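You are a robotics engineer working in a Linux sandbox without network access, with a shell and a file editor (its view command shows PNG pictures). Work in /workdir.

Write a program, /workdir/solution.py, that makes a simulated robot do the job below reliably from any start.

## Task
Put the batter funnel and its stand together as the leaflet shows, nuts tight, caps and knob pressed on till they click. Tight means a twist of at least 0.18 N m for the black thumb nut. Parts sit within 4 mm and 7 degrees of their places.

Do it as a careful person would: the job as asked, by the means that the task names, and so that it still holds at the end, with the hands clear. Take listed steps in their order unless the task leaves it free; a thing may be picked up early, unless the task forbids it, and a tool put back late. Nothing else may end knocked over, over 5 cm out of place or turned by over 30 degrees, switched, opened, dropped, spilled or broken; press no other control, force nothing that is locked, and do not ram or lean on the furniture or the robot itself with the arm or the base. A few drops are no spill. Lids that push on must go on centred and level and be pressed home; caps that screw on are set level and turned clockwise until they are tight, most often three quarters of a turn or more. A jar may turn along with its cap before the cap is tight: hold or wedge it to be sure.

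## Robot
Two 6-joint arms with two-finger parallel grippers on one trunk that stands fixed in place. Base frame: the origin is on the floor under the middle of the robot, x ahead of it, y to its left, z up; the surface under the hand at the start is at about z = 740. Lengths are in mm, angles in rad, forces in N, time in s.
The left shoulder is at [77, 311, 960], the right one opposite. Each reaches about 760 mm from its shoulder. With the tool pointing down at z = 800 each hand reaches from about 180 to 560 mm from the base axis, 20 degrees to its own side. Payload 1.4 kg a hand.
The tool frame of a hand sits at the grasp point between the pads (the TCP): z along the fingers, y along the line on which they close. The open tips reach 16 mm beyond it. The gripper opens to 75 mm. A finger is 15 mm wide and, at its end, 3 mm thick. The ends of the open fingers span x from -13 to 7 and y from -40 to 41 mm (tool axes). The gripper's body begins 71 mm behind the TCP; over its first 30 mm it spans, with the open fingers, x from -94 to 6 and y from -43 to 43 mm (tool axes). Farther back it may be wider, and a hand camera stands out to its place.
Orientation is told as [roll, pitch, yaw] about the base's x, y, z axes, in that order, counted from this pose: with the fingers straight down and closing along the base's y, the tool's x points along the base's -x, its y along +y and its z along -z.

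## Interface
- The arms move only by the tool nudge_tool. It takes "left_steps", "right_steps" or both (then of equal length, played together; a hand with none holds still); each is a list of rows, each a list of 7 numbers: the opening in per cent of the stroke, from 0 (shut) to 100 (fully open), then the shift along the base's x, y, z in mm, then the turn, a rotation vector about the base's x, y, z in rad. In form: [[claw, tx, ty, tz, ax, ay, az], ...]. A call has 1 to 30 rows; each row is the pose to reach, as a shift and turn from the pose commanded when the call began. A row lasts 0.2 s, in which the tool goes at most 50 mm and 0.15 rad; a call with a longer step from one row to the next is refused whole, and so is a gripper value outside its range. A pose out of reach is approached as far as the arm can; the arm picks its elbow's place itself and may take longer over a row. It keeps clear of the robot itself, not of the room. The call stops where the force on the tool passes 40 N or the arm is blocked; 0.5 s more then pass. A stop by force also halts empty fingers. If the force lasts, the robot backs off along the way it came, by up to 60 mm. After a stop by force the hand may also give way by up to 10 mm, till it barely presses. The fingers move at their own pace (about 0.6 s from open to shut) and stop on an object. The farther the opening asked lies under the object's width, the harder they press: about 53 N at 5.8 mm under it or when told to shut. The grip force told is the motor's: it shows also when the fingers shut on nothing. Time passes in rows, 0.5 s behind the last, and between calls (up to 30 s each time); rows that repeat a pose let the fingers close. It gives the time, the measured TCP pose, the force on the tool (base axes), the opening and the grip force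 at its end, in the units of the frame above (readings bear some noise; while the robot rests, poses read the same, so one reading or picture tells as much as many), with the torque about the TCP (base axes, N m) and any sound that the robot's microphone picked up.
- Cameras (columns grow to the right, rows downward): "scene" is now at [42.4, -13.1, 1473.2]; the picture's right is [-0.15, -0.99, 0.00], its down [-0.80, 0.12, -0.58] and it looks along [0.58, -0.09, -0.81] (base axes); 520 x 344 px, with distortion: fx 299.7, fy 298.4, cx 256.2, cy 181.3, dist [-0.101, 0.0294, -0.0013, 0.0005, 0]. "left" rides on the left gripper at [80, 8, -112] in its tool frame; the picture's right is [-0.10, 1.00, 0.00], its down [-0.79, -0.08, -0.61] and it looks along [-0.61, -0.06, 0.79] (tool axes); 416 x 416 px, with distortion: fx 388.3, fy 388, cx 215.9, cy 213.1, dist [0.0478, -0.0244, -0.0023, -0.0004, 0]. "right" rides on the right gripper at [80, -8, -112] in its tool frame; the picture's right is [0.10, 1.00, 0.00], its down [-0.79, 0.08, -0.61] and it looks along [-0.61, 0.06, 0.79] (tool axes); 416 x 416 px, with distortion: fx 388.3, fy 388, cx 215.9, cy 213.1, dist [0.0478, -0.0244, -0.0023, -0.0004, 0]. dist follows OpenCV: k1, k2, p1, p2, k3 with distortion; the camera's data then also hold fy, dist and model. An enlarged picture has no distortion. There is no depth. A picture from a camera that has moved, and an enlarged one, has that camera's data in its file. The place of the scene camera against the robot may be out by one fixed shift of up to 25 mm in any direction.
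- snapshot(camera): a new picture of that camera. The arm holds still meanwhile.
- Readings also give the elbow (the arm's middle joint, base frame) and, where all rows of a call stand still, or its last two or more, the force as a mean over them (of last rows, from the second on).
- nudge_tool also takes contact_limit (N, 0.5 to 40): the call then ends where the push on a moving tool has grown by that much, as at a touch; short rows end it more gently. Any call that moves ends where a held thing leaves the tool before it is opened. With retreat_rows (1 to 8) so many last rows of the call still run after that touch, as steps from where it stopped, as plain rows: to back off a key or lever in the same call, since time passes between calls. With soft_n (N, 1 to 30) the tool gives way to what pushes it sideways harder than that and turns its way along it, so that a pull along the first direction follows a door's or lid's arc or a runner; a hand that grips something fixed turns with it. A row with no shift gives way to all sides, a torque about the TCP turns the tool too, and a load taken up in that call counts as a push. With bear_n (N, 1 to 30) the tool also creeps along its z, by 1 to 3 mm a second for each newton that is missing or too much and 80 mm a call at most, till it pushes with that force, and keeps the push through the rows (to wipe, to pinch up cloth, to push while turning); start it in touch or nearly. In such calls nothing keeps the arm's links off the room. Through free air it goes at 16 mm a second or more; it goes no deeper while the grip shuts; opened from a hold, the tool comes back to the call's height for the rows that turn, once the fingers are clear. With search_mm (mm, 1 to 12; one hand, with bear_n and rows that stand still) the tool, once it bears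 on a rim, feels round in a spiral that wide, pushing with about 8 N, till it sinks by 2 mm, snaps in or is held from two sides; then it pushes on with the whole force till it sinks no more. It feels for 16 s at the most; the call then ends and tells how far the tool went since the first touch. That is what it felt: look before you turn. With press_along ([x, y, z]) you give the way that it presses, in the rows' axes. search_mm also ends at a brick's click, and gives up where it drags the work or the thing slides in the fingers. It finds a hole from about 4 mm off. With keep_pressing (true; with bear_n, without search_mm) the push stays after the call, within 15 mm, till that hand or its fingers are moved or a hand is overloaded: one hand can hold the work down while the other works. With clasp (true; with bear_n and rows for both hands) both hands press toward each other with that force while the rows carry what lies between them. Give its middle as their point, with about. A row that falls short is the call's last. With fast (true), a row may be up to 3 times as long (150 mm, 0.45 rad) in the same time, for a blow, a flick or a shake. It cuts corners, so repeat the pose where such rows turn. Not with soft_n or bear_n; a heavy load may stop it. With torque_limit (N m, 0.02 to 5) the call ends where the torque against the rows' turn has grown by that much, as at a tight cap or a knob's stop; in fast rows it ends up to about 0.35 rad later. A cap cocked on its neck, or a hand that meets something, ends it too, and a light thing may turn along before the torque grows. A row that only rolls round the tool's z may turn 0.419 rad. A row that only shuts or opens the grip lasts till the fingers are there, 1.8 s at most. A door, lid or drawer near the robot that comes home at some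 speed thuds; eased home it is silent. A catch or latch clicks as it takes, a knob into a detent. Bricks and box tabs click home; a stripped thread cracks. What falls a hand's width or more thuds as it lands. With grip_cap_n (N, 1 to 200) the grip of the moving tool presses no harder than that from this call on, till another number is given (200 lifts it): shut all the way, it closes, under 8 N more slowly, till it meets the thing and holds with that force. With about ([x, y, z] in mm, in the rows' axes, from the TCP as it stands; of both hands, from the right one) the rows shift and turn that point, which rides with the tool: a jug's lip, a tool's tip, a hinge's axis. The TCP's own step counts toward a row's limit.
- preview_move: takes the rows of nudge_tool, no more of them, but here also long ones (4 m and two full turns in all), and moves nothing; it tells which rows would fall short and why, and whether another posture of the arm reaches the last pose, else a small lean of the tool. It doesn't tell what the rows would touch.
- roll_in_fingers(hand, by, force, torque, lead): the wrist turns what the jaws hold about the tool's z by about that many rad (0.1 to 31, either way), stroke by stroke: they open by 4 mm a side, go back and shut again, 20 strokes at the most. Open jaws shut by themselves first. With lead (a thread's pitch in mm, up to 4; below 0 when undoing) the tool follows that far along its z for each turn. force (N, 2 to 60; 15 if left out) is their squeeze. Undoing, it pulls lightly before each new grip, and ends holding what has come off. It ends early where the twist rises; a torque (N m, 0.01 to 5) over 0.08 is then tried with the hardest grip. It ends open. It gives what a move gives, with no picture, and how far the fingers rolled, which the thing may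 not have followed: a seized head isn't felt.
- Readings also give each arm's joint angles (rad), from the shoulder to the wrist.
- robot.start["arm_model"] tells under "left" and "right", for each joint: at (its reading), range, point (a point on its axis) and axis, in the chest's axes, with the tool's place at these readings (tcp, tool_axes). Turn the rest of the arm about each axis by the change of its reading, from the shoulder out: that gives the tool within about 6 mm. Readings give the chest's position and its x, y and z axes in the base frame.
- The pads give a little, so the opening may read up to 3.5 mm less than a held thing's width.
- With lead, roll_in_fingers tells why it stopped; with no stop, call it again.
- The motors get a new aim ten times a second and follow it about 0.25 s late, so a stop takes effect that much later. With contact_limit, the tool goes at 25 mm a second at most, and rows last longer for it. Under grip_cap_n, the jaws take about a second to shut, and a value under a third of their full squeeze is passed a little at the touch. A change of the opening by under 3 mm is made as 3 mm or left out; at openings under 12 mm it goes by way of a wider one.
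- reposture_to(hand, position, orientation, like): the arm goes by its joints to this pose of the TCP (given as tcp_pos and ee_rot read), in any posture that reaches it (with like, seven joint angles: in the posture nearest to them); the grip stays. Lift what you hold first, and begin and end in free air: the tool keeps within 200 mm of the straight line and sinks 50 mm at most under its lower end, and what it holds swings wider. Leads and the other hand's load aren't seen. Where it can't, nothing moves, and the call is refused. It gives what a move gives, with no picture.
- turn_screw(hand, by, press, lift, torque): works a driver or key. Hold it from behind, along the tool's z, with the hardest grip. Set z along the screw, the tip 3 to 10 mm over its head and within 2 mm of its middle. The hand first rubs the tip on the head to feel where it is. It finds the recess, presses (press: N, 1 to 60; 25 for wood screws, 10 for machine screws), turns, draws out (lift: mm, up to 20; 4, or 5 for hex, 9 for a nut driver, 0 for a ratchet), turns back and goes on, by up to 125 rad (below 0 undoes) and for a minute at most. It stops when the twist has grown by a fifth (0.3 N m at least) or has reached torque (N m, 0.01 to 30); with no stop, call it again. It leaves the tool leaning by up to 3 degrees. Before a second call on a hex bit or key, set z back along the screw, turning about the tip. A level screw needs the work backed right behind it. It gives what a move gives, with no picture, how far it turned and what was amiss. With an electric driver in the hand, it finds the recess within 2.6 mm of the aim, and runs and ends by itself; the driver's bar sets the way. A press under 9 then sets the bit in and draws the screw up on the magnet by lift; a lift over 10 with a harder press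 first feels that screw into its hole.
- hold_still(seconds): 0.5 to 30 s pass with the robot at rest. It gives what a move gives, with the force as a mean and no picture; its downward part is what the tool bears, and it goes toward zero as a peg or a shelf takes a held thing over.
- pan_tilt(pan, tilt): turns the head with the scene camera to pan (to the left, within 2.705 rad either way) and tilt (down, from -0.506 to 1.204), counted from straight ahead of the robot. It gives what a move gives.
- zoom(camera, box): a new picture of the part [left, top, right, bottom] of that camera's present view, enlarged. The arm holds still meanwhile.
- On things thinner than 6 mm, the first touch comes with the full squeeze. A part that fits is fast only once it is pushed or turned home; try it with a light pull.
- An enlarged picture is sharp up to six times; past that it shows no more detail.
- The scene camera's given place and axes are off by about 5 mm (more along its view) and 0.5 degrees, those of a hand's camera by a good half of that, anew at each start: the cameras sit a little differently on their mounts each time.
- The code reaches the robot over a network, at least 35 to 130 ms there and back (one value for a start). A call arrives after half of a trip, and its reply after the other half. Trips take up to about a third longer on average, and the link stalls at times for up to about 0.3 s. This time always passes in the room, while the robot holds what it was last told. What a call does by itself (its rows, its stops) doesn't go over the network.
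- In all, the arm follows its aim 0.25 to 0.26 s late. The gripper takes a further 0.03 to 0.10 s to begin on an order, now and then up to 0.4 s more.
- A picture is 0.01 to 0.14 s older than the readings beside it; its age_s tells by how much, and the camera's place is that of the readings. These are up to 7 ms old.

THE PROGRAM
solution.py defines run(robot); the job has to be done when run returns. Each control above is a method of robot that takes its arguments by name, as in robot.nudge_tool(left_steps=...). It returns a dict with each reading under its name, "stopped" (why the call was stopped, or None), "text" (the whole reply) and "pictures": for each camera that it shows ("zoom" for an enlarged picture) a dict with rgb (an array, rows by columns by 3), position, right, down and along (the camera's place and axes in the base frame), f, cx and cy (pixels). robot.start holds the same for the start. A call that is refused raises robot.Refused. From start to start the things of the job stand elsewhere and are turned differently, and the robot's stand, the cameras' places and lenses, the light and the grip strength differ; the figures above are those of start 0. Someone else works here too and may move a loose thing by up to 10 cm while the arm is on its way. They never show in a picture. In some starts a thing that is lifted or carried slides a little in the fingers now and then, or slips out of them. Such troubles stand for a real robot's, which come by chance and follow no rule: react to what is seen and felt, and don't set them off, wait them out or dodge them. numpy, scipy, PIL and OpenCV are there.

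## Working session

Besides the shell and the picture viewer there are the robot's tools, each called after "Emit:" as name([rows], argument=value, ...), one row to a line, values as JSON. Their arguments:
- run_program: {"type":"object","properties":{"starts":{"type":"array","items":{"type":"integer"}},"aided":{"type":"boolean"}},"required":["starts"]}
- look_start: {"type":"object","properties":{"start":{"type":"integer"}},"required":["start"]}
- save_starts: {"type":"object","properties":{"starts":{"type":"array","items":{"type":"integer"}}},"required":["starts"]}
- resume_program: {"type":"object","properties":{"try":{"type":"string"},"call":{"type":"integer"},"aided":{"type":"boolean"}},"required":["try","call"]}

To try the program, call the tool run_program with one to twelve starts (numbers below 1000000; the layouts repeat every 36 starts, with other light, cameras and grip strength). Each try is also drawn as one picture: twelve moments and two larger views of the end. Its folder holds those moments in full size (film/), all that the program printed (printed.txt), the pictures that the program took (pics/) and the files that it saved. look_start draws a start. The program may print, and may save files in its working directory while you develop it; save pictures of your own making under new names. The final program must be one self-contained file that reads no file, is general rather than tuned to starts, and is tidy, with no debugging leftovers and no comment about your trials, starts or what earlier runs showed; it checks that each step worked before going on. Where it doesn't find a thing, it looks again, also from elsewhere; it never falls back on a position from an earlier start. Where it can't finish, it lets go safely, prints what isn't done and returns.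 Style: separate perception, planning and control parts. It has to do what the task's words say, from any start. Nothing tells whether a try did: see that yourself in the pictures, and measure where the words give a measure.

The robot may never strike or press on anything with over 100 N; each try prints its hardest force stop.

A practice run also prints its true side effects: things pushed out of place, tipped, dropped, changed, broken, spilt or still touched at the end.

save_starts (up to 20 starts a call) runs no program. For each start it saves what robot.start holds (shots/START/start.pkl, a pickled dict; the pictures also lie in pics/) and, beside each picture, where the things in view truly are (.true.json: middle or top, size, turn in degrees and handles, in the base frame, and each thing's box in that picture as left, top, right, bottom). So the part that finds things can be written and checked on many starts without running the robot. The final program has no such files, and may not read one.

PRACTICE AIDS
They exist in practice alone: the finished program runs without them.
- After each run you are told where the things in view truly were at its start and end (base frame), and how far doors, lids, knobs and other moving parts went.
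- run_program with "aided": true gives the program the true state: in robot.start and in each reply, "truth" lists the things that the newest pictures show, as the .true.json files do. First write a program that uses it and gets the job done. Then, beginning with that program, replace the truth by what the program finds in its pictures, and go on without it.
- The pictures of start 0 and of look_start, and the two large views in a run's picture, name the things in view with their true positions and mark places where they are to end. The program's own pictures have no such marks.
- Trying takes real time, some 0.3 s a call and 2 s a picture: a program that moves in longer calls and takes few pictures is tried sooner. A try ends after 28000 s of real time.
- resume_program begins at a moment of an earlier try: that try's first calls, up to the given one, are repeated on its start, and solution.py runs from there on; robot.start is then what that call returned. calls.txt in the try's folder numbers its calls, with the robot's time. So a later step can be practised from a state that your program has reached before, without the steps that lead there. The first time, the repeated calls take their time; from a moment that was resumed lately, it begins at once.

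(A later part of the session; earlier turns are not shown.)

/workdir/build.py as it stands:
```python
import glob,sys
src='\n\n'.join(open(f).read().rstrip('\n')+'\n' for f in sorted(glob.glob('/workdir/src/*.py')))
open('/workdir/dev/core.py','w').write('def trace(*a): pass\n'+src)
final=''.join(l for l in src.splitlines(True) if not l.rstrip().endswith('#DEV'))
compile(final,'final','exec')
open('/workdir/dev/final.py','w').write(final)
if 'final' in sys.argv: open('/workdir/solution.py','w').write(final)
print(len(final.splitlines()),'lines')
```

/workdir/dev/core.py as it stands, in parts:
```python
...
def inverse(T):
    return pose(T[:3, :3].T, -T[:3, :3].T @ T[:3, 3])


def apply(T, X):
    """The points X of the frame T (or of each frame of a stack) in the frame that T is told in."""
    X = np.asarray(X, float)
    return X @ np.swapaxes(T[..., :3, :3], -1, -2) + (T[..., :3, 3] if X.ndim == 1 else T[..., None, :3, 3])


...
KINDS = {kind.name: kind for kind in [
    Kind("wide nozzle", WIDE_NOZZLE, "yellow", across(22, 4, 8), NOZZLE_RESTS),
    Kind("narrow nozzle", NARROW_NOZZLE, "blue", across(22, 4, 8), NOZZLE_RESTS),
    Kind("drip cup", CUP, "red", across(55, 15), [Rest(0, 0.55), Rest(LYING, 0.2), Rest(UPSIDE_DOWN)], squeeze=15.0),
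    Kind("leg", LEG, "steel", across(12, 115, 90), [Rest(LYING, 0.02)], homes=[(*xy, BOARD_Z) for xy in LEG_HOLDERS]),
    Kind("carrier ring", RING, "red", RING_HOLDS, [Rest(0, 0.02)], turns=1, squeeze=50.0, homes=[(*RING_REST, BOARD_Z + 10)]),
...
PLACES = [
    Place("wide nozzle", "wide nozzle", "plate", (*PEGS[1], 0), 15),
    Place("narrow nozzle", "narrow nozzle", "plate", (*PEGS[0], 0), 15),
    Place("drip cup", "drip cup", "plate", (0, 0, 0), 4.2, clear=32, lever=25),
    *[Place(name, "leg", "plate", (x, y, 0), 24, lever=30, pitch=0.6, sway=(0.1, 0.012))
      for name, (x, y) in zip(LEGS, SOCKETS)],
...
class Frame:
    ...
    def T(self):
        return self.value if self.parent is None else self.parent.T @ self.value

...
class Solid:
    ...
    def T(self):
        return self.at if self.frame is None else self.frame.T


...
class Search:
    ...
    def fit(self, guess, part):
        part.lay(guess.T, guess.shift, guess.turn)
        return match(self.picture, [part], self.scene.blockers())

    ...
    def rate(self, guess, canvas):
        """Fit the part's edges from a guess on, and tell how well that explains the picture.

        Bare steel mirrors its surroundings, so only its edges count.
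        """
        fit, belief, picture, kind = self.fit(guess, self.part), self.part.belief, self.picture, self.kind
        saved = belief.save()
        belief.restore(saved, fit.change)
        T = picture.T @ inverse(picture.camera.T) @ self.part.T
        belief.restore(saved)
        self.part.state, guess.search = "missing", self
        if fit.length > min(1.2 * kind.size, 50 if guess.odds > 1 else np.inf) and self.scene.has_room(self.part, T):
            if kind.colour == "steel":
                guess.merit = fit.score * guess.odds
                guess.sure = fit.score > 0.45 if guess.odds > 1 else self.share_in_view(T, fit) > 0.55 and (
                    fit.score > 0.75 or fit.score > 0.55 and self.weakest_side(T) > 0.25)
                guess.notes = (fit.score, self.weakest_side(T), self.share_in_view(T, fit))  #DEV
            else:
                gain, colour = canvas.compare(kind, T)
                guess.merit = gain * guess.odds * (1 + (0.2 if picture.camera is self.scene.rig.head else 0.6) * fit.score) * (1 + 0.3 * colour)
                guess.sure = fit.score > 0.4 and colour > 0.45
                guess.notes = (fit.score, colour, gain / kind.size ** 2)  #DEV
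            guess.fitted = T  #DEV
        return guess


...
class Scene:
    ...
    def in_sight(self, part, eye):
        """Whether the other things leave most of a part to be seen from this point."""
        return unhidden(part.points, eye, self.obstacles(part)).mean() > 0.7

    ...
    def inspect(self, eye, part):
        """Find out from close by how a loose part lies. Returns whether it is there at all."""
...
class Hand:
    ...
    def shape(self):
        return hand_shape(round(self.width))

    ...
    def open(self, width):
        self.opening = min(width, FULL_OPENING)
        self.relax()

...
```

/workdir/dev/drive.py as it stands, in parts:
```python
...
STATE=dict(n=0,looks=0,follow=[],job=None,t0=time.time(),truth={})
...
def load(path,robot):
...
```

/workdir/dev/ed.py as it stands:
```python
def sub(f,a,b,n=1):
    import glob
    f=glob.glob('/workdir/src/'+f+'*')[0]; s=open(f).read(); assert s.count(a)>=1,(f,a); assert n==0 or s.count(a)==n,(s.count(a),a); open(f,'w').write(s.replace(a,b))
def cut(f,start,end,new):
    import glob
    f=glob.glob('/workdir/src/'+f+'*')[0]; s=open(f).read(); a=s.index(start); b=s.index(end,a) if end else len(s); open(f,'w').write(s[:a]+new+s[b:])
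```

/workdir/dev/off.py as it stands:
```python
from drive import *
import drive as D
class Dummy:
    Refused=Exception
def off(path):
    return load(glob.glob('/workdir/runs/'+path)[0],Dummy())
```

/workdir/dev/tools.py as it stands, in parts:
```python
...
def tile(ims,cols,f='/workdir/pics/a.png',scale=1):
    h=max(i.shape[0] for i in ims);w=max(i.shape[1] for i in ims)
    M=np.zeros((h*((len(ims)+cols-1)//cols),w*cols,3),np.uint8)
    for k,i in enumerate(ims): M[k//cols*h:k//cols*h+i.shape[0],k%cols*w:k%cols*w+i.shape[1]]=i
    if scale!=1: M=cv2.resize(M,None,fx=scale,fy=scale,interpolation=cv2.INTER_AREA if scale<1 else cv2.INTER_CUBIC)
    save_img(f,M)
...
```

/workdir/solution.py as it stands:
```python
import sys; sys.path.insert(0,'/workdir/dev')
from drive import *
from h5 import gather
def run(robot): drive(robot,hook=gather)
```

Emit:
run_program(starts=[0,1,2,4,6,7,11,13,14,15,16], aided=true)

```text
start 0: the program ran to its end; ended at 125 s after 91 calls; force stops 0; side effects: none; picture: runs/035_start0/film.png
truly, at the start (base frame, mm): stand leg middle [560.0, 355.0, 828.0], turned -90.0 degrees; stand leg middle [560.0, 297.0, 828.0], turned -90.0 degrees; stand leg middle [560.0, 239.0, 828.0], turned -90.0 degrees; drip cup middle [490.0, 120.0, 763.0], turned -157.0 degrees; narrow nozzle middle [533.0, -229.0, 763.0], turned 108.0 degrees; wide nozzle middle [362.0, -195.0, 763.0], turned 40.0 degrees; carrier ring middle [413.0, 280.0, 785.0], turned -90.0 degrees; steel batter funnel middle [503.0, -379.0, 815.0], turned 81.0 degrees; valve rod middle [550.0, -185.0, 832.0], turned -90.0 degrees; valve spring middle [472.0, -229.0, 765.0], turned -170.0 degrees; valve bridge middle [390.0, -340.0, 765.0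], turned -90.0 degrees; leg cap middle [613.0, 283.0, 747.0], turned -24.0 degrees; leg cap middle [278.0, -149.0, 759.0], turned 98.0 degrees; leg cap middle [330.0, 128.0, 759.0], turned -122.0 degrees; black thumb nut middle [320.0, -300.0, 759.0], turned -90.0 degrees; black thumb nut middle [323.0, -413.0, 759.0], turned -42.0 degrees
truly, at the end (base frame, mm): stand leg middle [560.0, 355.0, 828.0], turned -90.0 degrees; stand leg middle [560.0, 297.0, 828.0], turned -90.0 degrees; stand leg middle [560.0, 239.0, 828.0], turned -90.0 degrees; drip cup middle [490.0, 120.0, 763.0], turned -157.0 degrees; narrow nozzle middle [533.0, -229.0, 763.0], turned 108.0 degrees; wide nozzle middle [362.0, -195.0, 763.0], turned 40.0 degrees; carrier ring middle [413.0, 280.0, 785.0], turned -90.0 degrees; steel batter funnel middle [503.0, -379.0, 815.0], turned 81.0 degrees; valve rod middle [550.0, -185.0, 832.0], turned -90.0 degrees; valve bridge middle [390.0, -340.0, 765.0], turned -90.0 degrees; leg cap middle [613.0, 283.0, 747.0], turned -24.0 degrees; leg cap middle [330.0, 128.0, 759.0], turned -122.0 degrees; black thumb nut middle [320.0, -300.0, 759.0], turned -90.0 degrees; black thumb nut middle [323.0, -413.0, 759.0], turned -42.0 degrees; valve knob middle [252.0, 49.0, 753.0], turned -94.0 degrees; enamel foot plate middle [422.0, -30.0, 771.0], turned -90.0 degrees
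views 7

start 1: the program ran to its end; ended at 146 s after 96 calls; force stops 0; side effects: none; picture: runs/035_start1/film.png
truly, at the start (base frame, mm): stand leg middle [560.0, 305.0, 828.0], turned -90.0 degrees; stand leg middle [560.0, 247.0, 828.0], turned -90.0 degrees; stand leg middle [560.0, 189.0, 828.0], turned -90.0 degrees; drip cup middle [542.0, 86.0, 763.0], turned -11.0 degrees; narrow nozzle middle [366.0, -285.0, 763.0], turned 127.0 degrees; wide nozzle middle [279.0, -171.0, 763.0], turned -148.0 degrees; carrier ring middle [413.0, 230.0, 785.0], turned -90.0 degrees; steel batter funnel middle [507.0, -479.0, 815.0], turned -90.0 degrees; valve rod middle [550.0, -235.0, 832.0], turned -90.0 degrees; valve spring middle [310.0, -279.0, 765.0], turned -24.0 degrees; valve bridge middle [398.0, -456.0, 760.0], turned 88.0 degrees; leg cap middle [241.0, -99.0, 747.0], turned 104.0 degrees; leg cap middle [231.0, 122.0, 749.0], turned 108.0 degrees; leg cap middle [475.0, 76.0, 759.0], turned 70.0 degrees; black thumb nut middle [320.0, -350.0, 759.0], turned -90.0 degrees; black thumb nut middle [336.0, -481.0, 759.0], turned 104.0 degrees
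truly, at the end (base frame, mm): stand leg middle [560.0, 305.0, 828.0], turned -90.0 degrees; stand leg middle [560.0, 247.0, 828.0], turned -90.0 degrees; stand leg middle [560.0, 189.0, 828.0], turned -90.0 degrees; drip cup middle [542.0, 86.0, 763.0], turned -11.0 degrees; narrow nozzle middle [366.0, -285.0, 763.0], turned 127.0 degrees; wide nozzle middle [279.0, -171.0, 763.0], turned -148.0 degrees; carrier ring middle [413.0, 230.0, 785.0], turned -90.0 degrees; steel batter funnel middle [507.0, -479.0, 815.0], turned -90.0 degrees; valve rod middle [550.0, -235.0, 832.0], turned -90.0 degrees; valve spring middle [310.0, -279.0, 765.0], turned -24.0 degrees; valve bridge middle [398.0, -456.0, 760.0], turned 88.0 degrees; leg cap middle [241.0, -99.0, 747.0], turned 104.0 degrees; leg cap middle [231.0, 122.0, 749.0], turned 108.0 degrees; leg cap middle [475.0, 76.0, 759.0], turned 70.0 degrees; black thumb nut middle [320.0, -350.0, 759.0], turned -90.0 degrees; black thumb nut middle [336.0, -481.0, 759.0], turned 104.0 degrees
views 9

start 2: the program ran to its end; ended at 114 s after 84 calls; force stops 0; side effects: none; picture: runs/035_start2/film.png
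truly, at the start (base frame, mm): stand leg middle [610.0, 455.0, 828.0], turned -90.0 degrees; stand leg middle [610.0, 397.0, 828.0], turned -90.0 degrees; stand leg middle [610.0, 339.0, 828.0], turned -90.0 degrees; drip cup middle [617.0, 256.0, 763.0], turned -105.0 degrees; narrow nozzle middle [426.0, -101.0, 763.0], turned -95.0 degrees; wide nozzle middle [511.0, -120.0, 763.0], turned -138.0 degrees; carrier ring middle [463.0, 380.0, 785.0], turned -90.0 degrees; steel batter funnel middle [555.0, -240.0, 815.0], turned -90.0 degrees; valve rod middle [600.0, -85.0, 832.0], turned -90.0 degrees; valve spring middle [339.0, 31.0, 765.0], turned 74.0 degrees; valve bridge middle [440.0, -240.0, 765.0], turned -90.0 degrees; leg cap middle [338.0, 314.0, 759.0], turned 26.0 degrees; leg cap middle [479.0, 265.0, 759.0], turned -17.0 degrees; leg cap middle [328.0, 371.0, 759.0], turned 28.0 degrees; black thumb nut middle [370.0, -200.0, 759.0], turned -90.0 degrees; black thumb nut middle [486.0, -372.0, 753.0], turned 0.0 degrees
truly, at the end (base frame, mm): stand leg middle [610.0, 455.0, 828.0], turned -90.0 degrees; stand leg middle [610.0, 397.0, 828.0], turned -90.0 degrees; drip cup middle [617.0, 256.0, 763.0], turned -105.0 degrees; narrow nozzle middle [426.0, -101.0, 763.0], turned -95.0 degrees; wide nozzle middle [511.0, -120.0, 763.0], turned -138.0 degrees; carrier ring middle [463.0, 380.0, 785.0], turned -90.0 degrees; steel batter funnel middle [555.0, -240.0, 815.0], turned -90.0 degrees; valve rod middle [600.0, -85.0, 832.0], turned -90.0 degrees; valve spring middle [339.0, 31.0, 765.0], turned 74.0 degrees; valve bridge middle [440.0, -240.0, 765.0], turned -90.0 degrees; leg cap middle [338.0, 314.0, 759.0], turned 26.0 degrees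; leg cap middle [479.0, 265.0, 759.0], turned -17.0 degrees; leg cap middle [328.0, 371.0, 759.0], turned 28.0 degrees; black thumb nut middle [370.0, -200.0, 759.0], turned -90.0 degrees; black thumb nut middle [486.0, -372.0, 753.0], turned 0.0 degrees; valve knob middle [549.0, 226.0, 763.0], turned -140.0 degrees
views 6

start 4: the program ran to its end; ended at 126 s after 91 calls; force stops 0; side effects: none; picture: runs/035_start4/film.png
truly, at the start (base frame, mm): stand leg middle [560.0, 247.0, 828.0], turned -90.0 degrees; stand leg middle [560.0, 189.0, 828.0], turned -90.0 degrees; drip cup middle [570.0, 113.0, 763.0], turned -167.0 degrees; narrow nozzle middle [454.0, -247.0, 763.0], turned 129.0 degrees; wide nozzle middle [340.0, -342.0, 763.0], turned -13.0 degrees; carrier ring middle [413.0, 230.0, 785.0], turned -90.0 degrees; steel batter funnel middle [505.0, -390.0, 815.0], turned -90.0 degrees; valve rod middle [550.0, -235.0, 832.0], turned -90.0 degrees; valve spring middle [279.0, -284.0, 765.0], turned -40.0 degrees; valve bridge middle [390.0, -390.0, 765.0], turned -90.0 degrees; leg cap middle [282.0, 30.0, 759.0], turned 177.0 degrees; leg cap middle [249.0, 189.0, 747.0], turned 61.0 degrees; leg cap middle [262.0, -125.0, 749.0], turned -97.0 degrees; black thumb nut middle [287.0, -347.0, 759.0], turned -117.0 degrees; black thumb nut middle [304.0, -439.0, 759.0], turned -23.0 degrees; valve knob middle [252.0, -208.0, 753.0], turned 120.0 degrees
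truly, at the end (base frame, mm): stand leg middle [560.0, 305.0, 828.0], turned -90.0 degrees; stand leg middle [560.0, 247.0, 828.0], turned -90.0 degrees; stand leg middle [560.0, 189.0, 828.0], turned -90.0 degrees; narrow nozzle middle [454.0, -247.0, 763.0], turned 129.0 degrees; wide nozzle middle [340.0, -342.0, 763.0], turned -13.0 degrees; carrier ring middle [413.0, 230.0, 785.0], turned -90.0 degrees; steel batter funnel middle [505.0, -390.0, 815.0], turned -90.0 degrees; valve rod middle [550.0, -235.0, 832.0], turned -90.0 degrees; valve spring middle [279.0, -284.0, 765.0], turned -40.0 degrees; valve bridge middle [390.0, -390.0, 765.0], turned -90.0 degrees; leg cap middle [282.0, 30.0, 759.0], turned 177.0 degrees; leg cap middle [249.0, 189.0, 747.0], turned 61.0 degrees; leg cap middle [262.0, -125.0, 749.0], turned -97.0 degrees; black thumb nut middle [287.0, -347.0, 759.0], turned -117.0 degrees; black thumb nut middle [304.0, -439.0, 759.0], turned -23.0 degrees; valve knob middle [252.0, -208.0, 753.0], turned 120.0 degrees
views 11

start 6: the program ran to its end; ended at 153 s after 98 calls; force stops 0; side effects: none; picture: runs/035_start6/film.png
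truly, at the start (base frame, mm): stand leg middle [560.0, 239.0, 828.0], turned -90.0 degrees; drip cup middle [505.0, 140.0, 763.0], turned -90.0 degrees; narrow nozzle middle [320.0, -175.0, 763.0], turned -90.0 degrees; wide nozzle middle [353.0, -221.0, 763.0], turned -176.0 degrees; carrier ring middle [413.0, 280.0, 785.0], turned -90.0 degrees; steel batter funnel middle [500.0, -390.0, 815.0], turned 79.0 degrees; valve rod middle [550.0, -185.0, 832.0], turned -90.0 degrees; valve spring middle [261.0, -419.0, 746.0], turned -94.0 degrees; valve bridge middle [390.0, -340.0, 765.0], turned -90.0 degrees; leg cap middle [261.0, 42.0, 749.0], turned 88.0 degrees; leg cap middle [239.0, 209.0, 747.0], turned -157.0 degrees; leg cap middle [593.0, 122.0, 759.0], turned -62.0 degrees; black thumb nut middle [320.0, -300.0, 759.0], turned -90.0 degrees; black thumb nut middle [282.0, -384.0, 759.0], turned 9.0 degrees; valve knob middle [279.0, -128.0, 763.0], turned -19.0 degrees; enamel foot plate middle [422.0, -30.0, 771.0], turned -90.0 degrees
truly, at the end (base frame, mm): stand leg middle [560.0, 355.0, 828.0], turned -90.0 degrees; stand leg middle [560.0, 297.0, 828.0], turned -90.0 degrees; stand leg middle [560.0, 239.0, 828.0], turned -90.0 degrees; drip cup middle [505.0, 140.0, 763.0], turned -90.0 degrees; narrow nozzle middle [320.0, -175.0, 763.0], turned -90.0 degrees; wide nozzle middle [353.0, -221.0, 763.0], turned -176.0 degrees; steel batter funnel middle [500.0, -390.0, 815.0], turned 79.0 degrees; valve rod middle [550.0, -185.0, 832.0], turned -90.0 degrees; valve spring middle [261.0, -419.0, 746.0], turned -94.0 degrees; valve bridge middle [390.0, -340.0, 765.0], turned -90.0 degrees; leg cap middle [261.0, 42.0, 749.0], turned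 88.0 degrees; leg cap middle [239.0, 209.0, 747.0], turned -157.0 degrees; leg cap middle [593.0, 122.0, 759.0], turned -62.0 degrees; black thumb nut middle [320.0, -300.0, 759.0], turned -90.0 degrees; black thumb nut middle [282.0, -384.0, 759.0], turned 9.0 degrees; valve knob middle [279.0, -128.0, 763.0], turned -19.0 degrees
views 11

start 7: the program ran to its end; ended at 155 s after 95 calls; force stops 0; side effects: none; picture: runs/035_start7/film.png
truly, at the start (base frame, mm): stand leg middle [510.0, 405.0, 828.0], turned -90.0 degrees; stand leg middle [510.0, 347.0, 828.0], turned -90.0 degrees; stand leg middle [510.0, 289.0, 828.0], turned -90.0 degrees; drip cup middle [516.0, 178.0, 763.0], turned -159.0 degrees; narrow nozzle middle [433.0, -176.0, 763.0], turned 152.0 degrees; wide nozzle middle [235.0, 127.0, 763.0], turned 18.0 degrees; carrier ring middle [363.0, 330.0, 785.0], turned -90.0 degrees; steel batter funnel middle [482.0, -310.0, 815.0], turned 97.0 degrees; valve rod middle [500.0, -135.0, 832.0], turned -90.0 degrees; valve spring middle [564.0, -125.0, 746.0], turned -91.0 degrees; valve bridge middle [340.0, -290.0, 765.0], turned -90.0 degrees; leg cap middle [418.0, 175.0, 759.0], turned -36.0 degrees; leg cap middle [472.0, 296.0, 759.0], turned 8.0 degrees; leg cap middle [558.0, 430.0, 749.0], turned -89.0 degrees; black thumb nut middle [270.0, -250.0, 759.0], turned -90.0 degrees; black thumb nut middle [266.0, -392.0, 759.0], turned 42.0 degrees
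truly, at the end (base frame, mm): stand leg middle [510.0, 405.0, 828.0], turned -90.0 degrees; stand leg middle [510.0, 347.0, 828.0], turned -90.0 degrees; stand leg middle [510.0, 289.0, 828.0], turned -90.0 degrees; drip cup middle [516.0, 178.0, 763.0], turned -159.0 degrees; narrow nozzle middle [433.0, -176.0, 763.0], turned 152.0 degrees; carrier ring middle [363.0, 330.0, 785.0], turned -90.0 degrees; steel batter funnel middle [482.0, -310.0, 815.0], turned 97.0 degrees; valve rod middle [500.0, -135.0, 832.0], turned -90.0 degrees; valve bridge middle [340.0, -290.0, 765.0], turned -90.0 degrees; leg cap middle [418.0, 175.0, 759.0], turned -36.0 degrees; leg cap middle [472.0, 296.0, 759.0], turned 8.0 degrees; black thumb nut middle [270.0, -250.0, 759.0], turned -90.0 degrees; black thumb nut middle [266.0, -392.0, 759.0], turned 42.0 degrees; valve knob middle [208.0, -142.0, 753.0], turned 100.0 degrees; enamel foot plate middle [372.0, 20.0, 771.0], turned -90.0 degrees; bamboo parts board middle [385.0, 20.0, 758.0], turned -90.0 degrees
views 10

start 11: the program ran to its end; ended at 122 s after 89 calls; force stops 0; side effects: none; picture: runs/035_start11/film.png
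truly, at the start (base frame, mm): stand leg middle [610.0, 297.0, 828.0], turned -90.0 degrees; stand leg middle [610.0, 239.0, 828.0], turned -90.0 degrees; drip cup middle [507.0, 147.0, 763.0], turned -10.0 degrees; narrow nozzle middle [491.0, -222.0, 763.0], turned -136.0 degrees; wide nozzle middle [337.0, -171.0, 763.0], turned -114.0 degrees; carrier ring middle [463.0, 280.0, 785.0], turned -90.0 degrees; steel batter funnel middle [595.0, -381.0, 815.0], turned -134.0 degrees; valve rod middle [600.0, -185.0, 832.0], turned -90.0 degrees; valve spring middle [356.0, -229.0, 765.0], turned -94.0 degrees; valve bridge middle [440.0, -340.0, 765.0], turned -90.0 degrees; leg cap middle [298.0, -9.0, 747.0], turned -8.0 degrees; leg cap middle [444.0, 129.0, 759.0], turned -5.0 degrees; leg cap middle [607.0, 149.0, 759.0], turned 76.0 degrees; black thumb nut middle [370.0, -300.0, 759.0], turned -90.0 degrees; black thumb nut middle [335.0, -436.0, 759.0], turned -42.0 degrees; valve knob middle [401.0, -177.0, 763.0], turned 118.0 degrees
truly, at the end (base frame, mm): stand leg middle [610.0, 355.0, 828.0], turned -90.0 degrees; stand leg middle [610.0, 297.0, 828.0], turned -90.0 degrees; stand leg middle [610.0, 239.0, 828.0], turned -90.0 degrees; drip cup middle [507.0, 147.0, 763.0], turned -10.0 degrees; narrow nozzle middle [491.0, -222.0, 763.0], turned -136.0 degrees; wide nozzle middle [337.0, -171.0, 763.0], turned -114.0 degrees; carrier ring middle [463.0, 280.0, 785.0], turned -90.0 degrees; steel batter funnel middle [595.0, -381.0, 815.0], turned -134.0 degrees; valve rod middle [600.0, -185.0, 832.0], turned -90.0 degrees; valve spring middle [356.0, -229.0, 765.0], turned -94.0 degrees; valve bridge middle [440.0, -340.0, 765.0], turned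 -90.0 degrees; leg cap middle [298.0, -9.0, 747.0], turned -8.0 degrees; leg cap middle [444.0, 129.0, 759.0], turned -5.0 degrees; leg cap middle [607.0, 149.0, 759.0], turned 76.0 degrees; black thumb nut middle [370.0, -300.0, 759.0], turned -90.0 degrees; black thumb nut middle [335.0, -436.0, 759.0], turned -42.0 degrees
views 7

start 13: the program ran to its end; ended at 136 s after 89 calls; force stops 0; side effects: none; picture: runs/035_start13/film.png
truly, at the start (base frame, mm): stand leg middle [560.0, 347.0, 828.0], turned -90.0 degrees; stand leg middle [560.0, 289.0, 828.0], turned -90.0 degrees; drip cup middle [287.0, 300.0, 763.0], turned 82.0 degrees; narrow nozzle middle [362.0, 197.0, 763.0], turned 5.0 degrees; wide nozzle middle [278.0, 0.0, 763.0], turned -15.0 degrees; carrier ring middle [413.0, 330.0, 785.0], turned -90.0 degrees; steel batter funnel middle [493.0, -332.0, 815.0], turned -97.0 degrees; valve rod middle [550.0, -135.0, 832.0], turned -90.0 degrees; valve bridge middle [390.0, -290.0, 765.0], turned -90.0 degrees; leg cap middle [265.0, 145.0, 747.0], turned -96.0 degrees; leg cap middle [580.0, 193.0, 759.0], turned -110.0 degrees; leg cap middle [282.0, 40.0, 759.0], turned 117.0 degrees; black thumb nut middle [301.0, -385.0, 759.0], turned -106.0 degrees; valve knob middle [464.0, -175.0, 763.0], turned 163.0 degrees; enamel foot plate middle [422.0, 20.0, 771.0], turned -90.0 degrees; bamboo parts board middle [435.0, 20.0, 758.0], turned -90.0 degrees
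truly, at the end (base frame, mm): stand leg middle [560.0, 405.0, 828.0], turned -90.0 degrees; stand leg middle [560.0, 347.0, 828.0], turned -90.0 degrees; stand leg middle [560.0, 289.0, 828.0], turned -90.0 degrees; drip cup middle [287.0, 300.0, 763.0], turned 82.0 degrees; narrow nozzle middle [362.0, 197.0, 763.0], turned 5.0 degrees; wide nozzle middle [278.0, 0.0, 763.0], turned -15.0 degrees; carrier ring middle [413.0, 330.0, 785.0], turned -90.0 degrees; steel batter funnel middle [493.0, -332.0, 815.0], turned -97.0 degrees; valve rod middle [550.0, -135.0, 832.0], turned -90.0 degrees; valve bridge middle [390.0, -290.0, 765.0], turned -90.0 degrees; leg cap middle [265.0, 145.0, 747.0], turned -96.0 degrees; leg cap middle [580.0, 193.0, 759.0], turned -110.0 degrees; leg cap middle [282.0, 40.0, 759.0], turned 117.0 degrees; black thumb nut middle [301.0, -385.0, 759.0], turned -106.0 degrees; valve knob middle [464.0, -175.0, 763.0], turned 163.0 degrees; enamel foot plate middle [422.0, 20.0, 771.0], turned -90.0 degrees
views 8

start 14: the program ran to its end; ended at 146 s after 99 calls; force stops 0; side effects: none; picture: runs/035_start14/film.png
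truly, at the start (base frame, mm): stand leg middle [610.0, 405.0, 828.0], turned -90.0 degrees; stand leg middle [610.0, 347.0, 828.0], turned -90.0 degrees; stand leg middle [610.0, 289.0, 828.0], turned -90.0 degrees; drip cup middle [512.0, 190.0, 763.0], turned 117.0 degrees; narrow nozzle middle [288.0, 103.0, 749.0], turned -146.0 degrees; wide nozzle middle [462.0, -167.0, 763.0], turned -1.0 degrees; carrier ring middle [463.0, 330.0, 785.0], turned -90.0 degrees; valve spring middle [405.0, -158.0, 765.0], turned -179.0 degrees; valve bridge middle [440.0, -290.0, 765.0], turned -90.0 degrees; leg cap middle [360.0, 205.0, 759.0], turned 44.0 degrees; leg cap middle [313.0, 209.0, 747.0], turned 78.0 degrees; leg cap middle [336.0, 305.0, 759.0], turned 30.0 degrees; black thumb nut middle [370.0, -250.0, 759.0], turned -90.0 degrees; black thumb nut middle [365.0, -402.0, 759.0], turned 39.0 degrees; valve knob middle [298.0, 65.0, 753.0], turned -101.0 degrees; enamel foot plate middle [472.0, 20.0, 771.0], turned -90.0 degrees
truly, at the end (base frame, mm): stand leg middle [610.0, 405.0, 828.0], turned -90.0 degrees; stand leg middle [610.0, 347.0, 828.0], turned -90.0 degrees; stand leg middle [610.0, 289.0, 828.0], turned -90.0 degrees; drip cup middle [512.0, 190.0, 763.0], turned 117.0 degrees; narrow nozzle middle [288.0, 103.0, 749.0], turned -146.0 degrees; wide nozzle middle [462.0, -167.0, 763.0], turned -1.0 degrees; carrier ring middle [463.0, 330.0, 785.0], turned -90.0 degrees; steel batter funnel middle [553.0, -322.0, 815.0], turned 94.0 degrees; valve rod middle [600.0, -135.0, 832.0], turned -90.0 degrees; valve spring middle [405.0, -158.0, 765.0], turned -179.0 degrees; valve bridge middle [440.0, -290.0, 765.0], turned -90.0 degrees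; leg cap middle [313.0, 209.0, 747.0], turned 78.0 degrees; leg cap middle [336.0, 305.0, 759.0], turned 30.0 degrees; black thumb nut middle [370.0, -250.0, 759.0], turned -90.0 degrees; black thumb nut middle [365.0, -402.0, 759.0], turned 39.0 degrees; valve knob middle [298.0, 65.0, 753.0], turned -101.0 degrees
views 12

start 15: the program ran to its end; ended at 214 s after 142 calls; force stops 0; side effects: none; picture: runs/035_start15/film.png
truly, at the start (base frame, mm): stand leg middle [510.0, 255.0, 828.0], turned -90.0 degrees; stand leg middle [510.0, 197.0, 828.0], turned -90.0 degrees; stand leg middle [510.0, 139.0, 828.0], turned -90.0 degrees; drip cup middle [490.0, 72.0, 763.0], turned 17.0 degrees; narrow nozzle middle [190.0, -440.0, 749.0], turned 48.0 degrees; wide nozzle middle [190.0, -108.0, 749.0], turned -99.0 degrees; carrier ring middle [363.0, 180.0, 785.0], turned -90.0 degrees; steel batter funnel middle [500.0, -452.0, 815.0], turned -42.0 degrees; valve rod middle [500.0, -285.0, 832.0], turned -90.0 degrees; valve spring middle [196.0, -222.0, 746.0], turned 71.0 degrees; valve bridge middle [340.0, -440.0, 765.0], turned -90.0 degrees; leg cap middle [243.0, -76.0, 759.0], turned 83.0 degrees; leg cap middle [248.0, 145.0, 759.0], turned -39.0 degrees; black thumb nut middle [285.0, -402.0, 759.0], turned -84.0 degrees; black thumb nut middle [291.0, -558.0, 759.0], turned -64.0 degrees; valve knob middle [454.0, -304.0, 763.0], turned 133.0 degrees
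truly, at the end (base frame, mm): stand leg middle [510.0, 255.0, 828.0], turned -90.0 degrees; stand leg middle [510.0, 197.0, 828.0], turned -90.0 degrees; stand leg middle [510.0, 139.0, 828.0], turned -90.0 degrees; drip cup middle [490.0, 72.0, 763.0], turned 17.0 degrees; narrow nozzle middle [190.0, -440.0, 749.0], turned 48.0 degrees; wide nozzle middle [190.0, -108.0, 749.0], turned -99.0 degrees; carrier ring middle [363.0, 180.0, 785.0], turned -90.0 degrees; steel batter funnel middle [500.0, -452.0, 815.0], turned -42.0 degrees; valve rod middle [500.0, -285.0, 832.0], turned -90.0 degrees; valve spring middle [196.0, -222.0, 746.0], turned 71.0 degrees; valve bridge middle [340.0, -440.0, 765.0], turned -90.0 degrees; leg cap middle [243.0, -76.0, 759.0], turned 83.0 degrees; black thumb nut middle [285.0, -402.0, 759.0], turned -84.0 degrees; black thumb nut middle [291.0, -558.0, 759.0], turned -64.0 degrees; valve knob middle [454.0, -304.0, 763.0], turned 133.0 degrees; enamel foot plate middle [373.0, -130.0, 771.0], turned -90.0 degrees
views 15

start 16: the program ran to its end; ended at 135 s after 93 calls; force stops 0; side effects: none; picture: runs/035_start16/film.png
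truly, at the start (base frame, mm): stand leg middle [560.0, 355.0, 828.0], turned -90.0 degrees; stand leg middle [560.0, 297.0, 828.0], turned -90.0 degrees; stand leg middle [560.0, 239.0, 828.0], turned -90.0 degrees; drip cup middle [553.0, 125.0, 763.0], turned 139.0 degrees; narrow nozzle middle [236.0, -15.0, 749.0], turned -17.0 degrees; wide nozzle middle [290.0, -243.0, 763.0], turned -162.0 degrees; carrier ring middle [413.0, 280.0, 785.0], turned -90.0 degrees; steel batter funnel middle [517.0, -400.0, 815.0], turned -127.0 degrees; valve rod middle [550.0, -185.0, 832.0], turned -90.0 degrees; valve bridge middle [390.0, -340.0, 765.0], turned -90.0 degrees; leg cap middle [608.0, 242.0, 749.0], turned 93.0 degrees; leg cap middle [283.0, -174.0, 759.0], turned -122.0 degrees; leg cap middle [263.0, 10.0, 749.0], turned -112.0 degrees; black thumb nut middle [320.0, -300.0, 759.0], turned -90.0 degrees; black thumb nut middle [328.0, -411.0, 759.0], turned 127.0 degrees; valve knob middle [346.0, -214.0, 763.0], turned 140.0 degrees
truly, at the end (base frame, mm): stand leg middle [560.0, 355.0, 828.0], turned -90.0 degrees; stand leg middle [560.0, 297.0, 828.0], turned -90.0 degrees; stand leg middle [560.0, 239.0, 828.0], turned -90.0 degrees; drip cup middle [553.0, 125.0, 763.0], turned 139.0 degrees; narrow nozzle middle [236.0, -15.0, 749.0], turned -17.0 degrees; wide nozzle middle [290.0, -243.0, 763.0], turned -162.0 degrees; carrier ring middle [413.0, 280.0, 785.0], turned -90.0 degrees; steel batter funnel middle [517.0, -400.0, 815.0], turned -127.0 degrees; valve rod middle [550.0, -185.0, 832.0], turned -90.0 degrees; valve spring middle [473.0, -233.0, 765.0], turned -179.0 degrees; valve bridge middle [390.0, -340.0, 765.0], turned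 -90.0 degrees; leg cap middle [608.0, 242.0, 749.0], turned 93.0 degrees; leg cap middle [283.0, -174.0, 759.0], turned -122.0 degrees; leg cap middle [263.0, 10.0, 749.0], turned -112.0 degrees; black thumb nut middle [320.0, -300.0, 759.0], turned -90.0 degrees; black thumb nut middle [328.0, -411.0, 759.0], turned 127.0 degrees
views 10
```

```bash
cd /workdir/dev; cat > t26.py <<'E'
from off import *
NAMES={'cap':'leg cap','thumb nut':'black thumb nut','knob':'valve knob','spring':'valve spring'}
def loadview(path):
    class U(pickle.Unpickler):
        def persistent_load(s,i): return Dummy() if i[0]=='r' else {'g':vars(core),'k':KINDS,'p':PLACES}[i[0]][i[1]]
    return U(open(path,'rb')).load()
def truth_of(job,part,truth):
    m=apply(inverse(job.rig.base.T),part.middle); name=NAMES.get(part.kind.name,part.kind.name)
    c=sorted([(np.linalg.norm(m[:2]-t['centre'][:2]),k) for k,t in enumerate(truth) if t['name']==name])
    return truth[c[0][1]] if c and c[0][0]<30 else None
if __name__=='__main__':
    out=[]; paths=sorted(glob.glob('/workdir/runs/035_start*/views/*.pkl'))[int(sys.argv[1])::2]
    for path in paths:
        job,data,side,k,tag,truth=loadview(path); STATE['job']=job; part=job.scene.parts[k]; hand=[h for h in job.rig.hands if h.side==side][0]
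        t=truth_of(job,part,truth); got=[]; head=np.degrees(np.arccos(part.T[2,2].clip(-1,1)))
        core.trace=lambda tag,*a: got.append(a) if tag=='identify' else None
        job.rig.photograph=lambda *a: data
        seen=job.scene.in_sight(part,hand.camera.T[:3,3]); t0=time.time()
        ok=job.scene.inspect(hand,part); pic,rated,canvas=got[0]
        G=[dict(tilt=np.degrees(np.arccos(g.fitted[2,2].clip(-1,1))),T=g.fitted,odds=g.odds,score=g.notes[0],colour=g.notes[1],gain=g.notes[2],length=g.fit_length,merit=g.merit,sure=g.sure) for g in rated if hasattr(g,'fitted')]
        out.append(dict(path=path,kind=part.kind.name,tag=tag,truth=t,head=head,seen=seen,ok=ok,G=G,time=time.time()-t0))
    pickle.dump(out,open(f'/tmp/t26_{sys.argv[1]}.pkl','wb'))
E
python3 - <<'E'
from ed import *
sub('f_',"            guess.fitted = T  #DEV\n","            guess.fitted, guess.fit_length = T, fit.length  #DEV\n")
E
cd ..; python3 build.py; cd dev; export OMP_NUM_THREADS=1; (python3 t26.py 0 & python3 t26.py 1; wait) 2>&1 | tail
cat > t27.py <<'E'
import pickle, numpy as np
D=sum((pickle.load(open(f'/tmp/t26_{k}.pkl','rb')) for k in (0,1)),[]); D.sort(key=lambda d:d['path'])
def nm(d): return d['path'].split('035_start')[1].replace('/views/','.')[:-4]
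def right(d,g):
    t=d['truth']['tilt']; 
    if d['kind']=='spring': return abs(min(t,180-t)-min(g['tilt'],180-g['tilt']))<25
    return abs(t-g['tilt'])<25
if __name__=='__main__':
  print(len(D),np.mean([d['time'] for d in D]))
  for d in D:
    if d['truth'] is None: print(nm(d),d['kind'],d['tag'],'NO TRUTH',d['ok'],d['seen']); continue
    R=[g for g in d['G'] if right(d,g)]; W=[g for g in d['G'] if not right(d,g)]
    f=lambda g: '-' if g is None else f"t{g['tilt']:.0f} o{g['odds']} e{g['score']:.2f} L{g['length']:.0f} c{g['colour']:.2f} g{g['gain']:.2f}"
    r=max(R,key=lambda g:g['merit'],default=None); w=max(W,key=lambda g:g['merit'],default=None)
    ratio=(r['merit'] if r else 0)/(w['merit'] if w else 1e-9)
    if ratio<1.1 or not d['ok']: print(nm(d),d['kind'],d['tag'][:3],d['truth']['tilt'],f"h{d['head']:.0f}",'' if d['seen'] else 'HID','' if d['ok'] else 'NO',f'{min(ratio,9):.2f} |',f(r),'|',f(w))
E
python3 t27.py
```

```text
2810 lines
106 0.6689800743786793
0.00 cap pee 0 h0   1.09 | t1 o1.04 e0.92 L58 c0.98 g3.91 | t89 o0.96 e0.97 L49 c0.98 g3.81
0.04 knob approach NO TRUTH True True
0.05 knob peer NO TRUTH True True
0.06 knob other NO TRUTH True True
1.05 cap pee 180 h180   0.95 | t178 o1.04 e0.71 L161 c0.76 g1.94 | t2 o1.0 e0.88 L78 c0.75 g1.98
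1.06 cap oth 180 h180 HID NO 0.00 | - | -
1.08 knob approach NO TRUTH True True
11.03 cap pee 180 h180   1.01 | t176 o1.04 e0.81 L152 c0.84 g2.89 | t0 o1.0 e0.96 L75 c0.84 g2.80
11.04 cap oth 180 h180   1.06 | t176 o1.04 e0.88 L155 c0.89 g3.41 | t0 o1.0 e0.97 L75 c0.89 g3.23
11.06 knob approach NO TRUTH True True
13.01 cap pee 0 h0   1.07 | t0 o1.0 e0.76 L75 c0.81 g4.11 | t179 o0.96 e0.83 L160 c0.80 g3.91
13.06 thumb nut pee 62 h90   0.98 | t63 o0.93 e0.58 L305 c0.70 g2.48 | t131 o0.93 e0.59 L259 c0.60 g2.57
14.03 cap app 0 h0   1.08 | t0 o1.0 e0.89 L79 c0.56 g5.56 | t89 o0.96 e0.85 L80 c0.54 g5.47
14.07 cap app 0 h0   1.01 | t4 o1.04 e0.99 L64 c0.85 g4.61 | t89 o0.96 e0.87 L77 c0.85 g5.17
14.09 knob approach NO TRUTH True True
14.10 knob peer NO TRUTH True True
14.11 knob other NO TRUTH True True
15.07 cap app 180 h0 HID NO 0.00 | - | -
15.08 cap pee 180 h0   0.94 | t178 o0.96 e0.83 L158 c0.85 g4.80 | t1 o1.04 e0.94 L75 c0.84 g4.54
15.09 cap oth 180 h0   0.94 | t180 o0.96 e0.70 L161 c0.84 g3.63 | t0 o1.04 e0.94 L75 c0.84 g3.23
15.10 spring app 90 h90 HID NO -11485190.66 | t90 o0.96 e0.76 L53 c0.03 g-0.00 | -
15.12 spring oth 90 h90 HID NO 0.00 | - | -
15.14 knob approach NO TRUTH True True
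16.09 knob approach NO TRUTH True True
2.05 knob approach NO TRUTH True True
4.00 cap app 86 h90  NO 1.27 | t84 o1.04 e1.00 L79 c0.44 g4.05 | t1 o1.0 e0.52 L77 c0.44 g4.03
4.04 cap pee 180 h179   1.00 | t174 o1.04 e0.84 L125 c0.95 g3.15 | t1 o1.0 e0.96 L75 c0.95 g3.12
4.05 cap oth 180 h179   1.09 | t177 o1.04 e0.85 L153 c0.98 g4.99 | t1 o1.0 e0.89 L79 c0.98 g4.67
4.08 knob approach NO TRUTH True True
4.09 knob peer NO TRUTH True True
4.10 knob other NO TRUTH True True
6.05 cap pee 180 h179   0.98 | t175 o1.04 e0.83 L125 c0.63 g3.26 | t2 o1.0 e0.96 L75 c0.63 g3.27
6.10 knob approach NO TRUTH True True
7.02 cap oth 0 h89   1.06 | t0 o1.0 e0.94 L52 c0.94 g4.77 | t90 o0.96 e0.82 L78 c0.94 g4.93
7.06 thumb nut app 0 h0  NO 1.28 | t1 o1.04 e0.40 L308 c0.89 g2.91 | t179 o0.96 e0.40 L248 c0.85 g2.49
```

```bash
cd /workdir/dev; cat > t28.py <<'E'
from t26 import *
from t27 import D,nm,right
def show(names,size=220,cols=6,gamma=.55):
    ims=[]
    for n in names:
        d=next(d for d in D if nm(d)==n); job,data,side,k,tag,truth=loadview(d['path'])
        im=np.uint8(255*(np.clip(data['rgb']/np.percentile(data['rgb'],97),0,1))**gamma); h=im.shape[0]; im=im[h//5:-h//5,h//5:-h//5]
        im=np.ascontiguousarray(cv2.resize(im,(size,size),interpolation=cv2.INTER_AREA)[::-1,::-1]); cv2.putText(im,f"{n} {d['truth']['tilt'] if d['truth'] else ''}",(3,16),0,.55,(255,0,0),2); ims.append(im)
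    tile(ims,cols)
if __name__=='__main__': show(sys.argv[1:])
E
python3 t28.py 0.00 1.05 11.03 11.04 13.01 13.06 14.03 14.07 15.08 15.09 4.00 4.04 4.05 6.05 7.02 7.06 15.10 15.11 15.12 1.06 15.07 13.00 13.02 13.05
```

```text
(no output)
```

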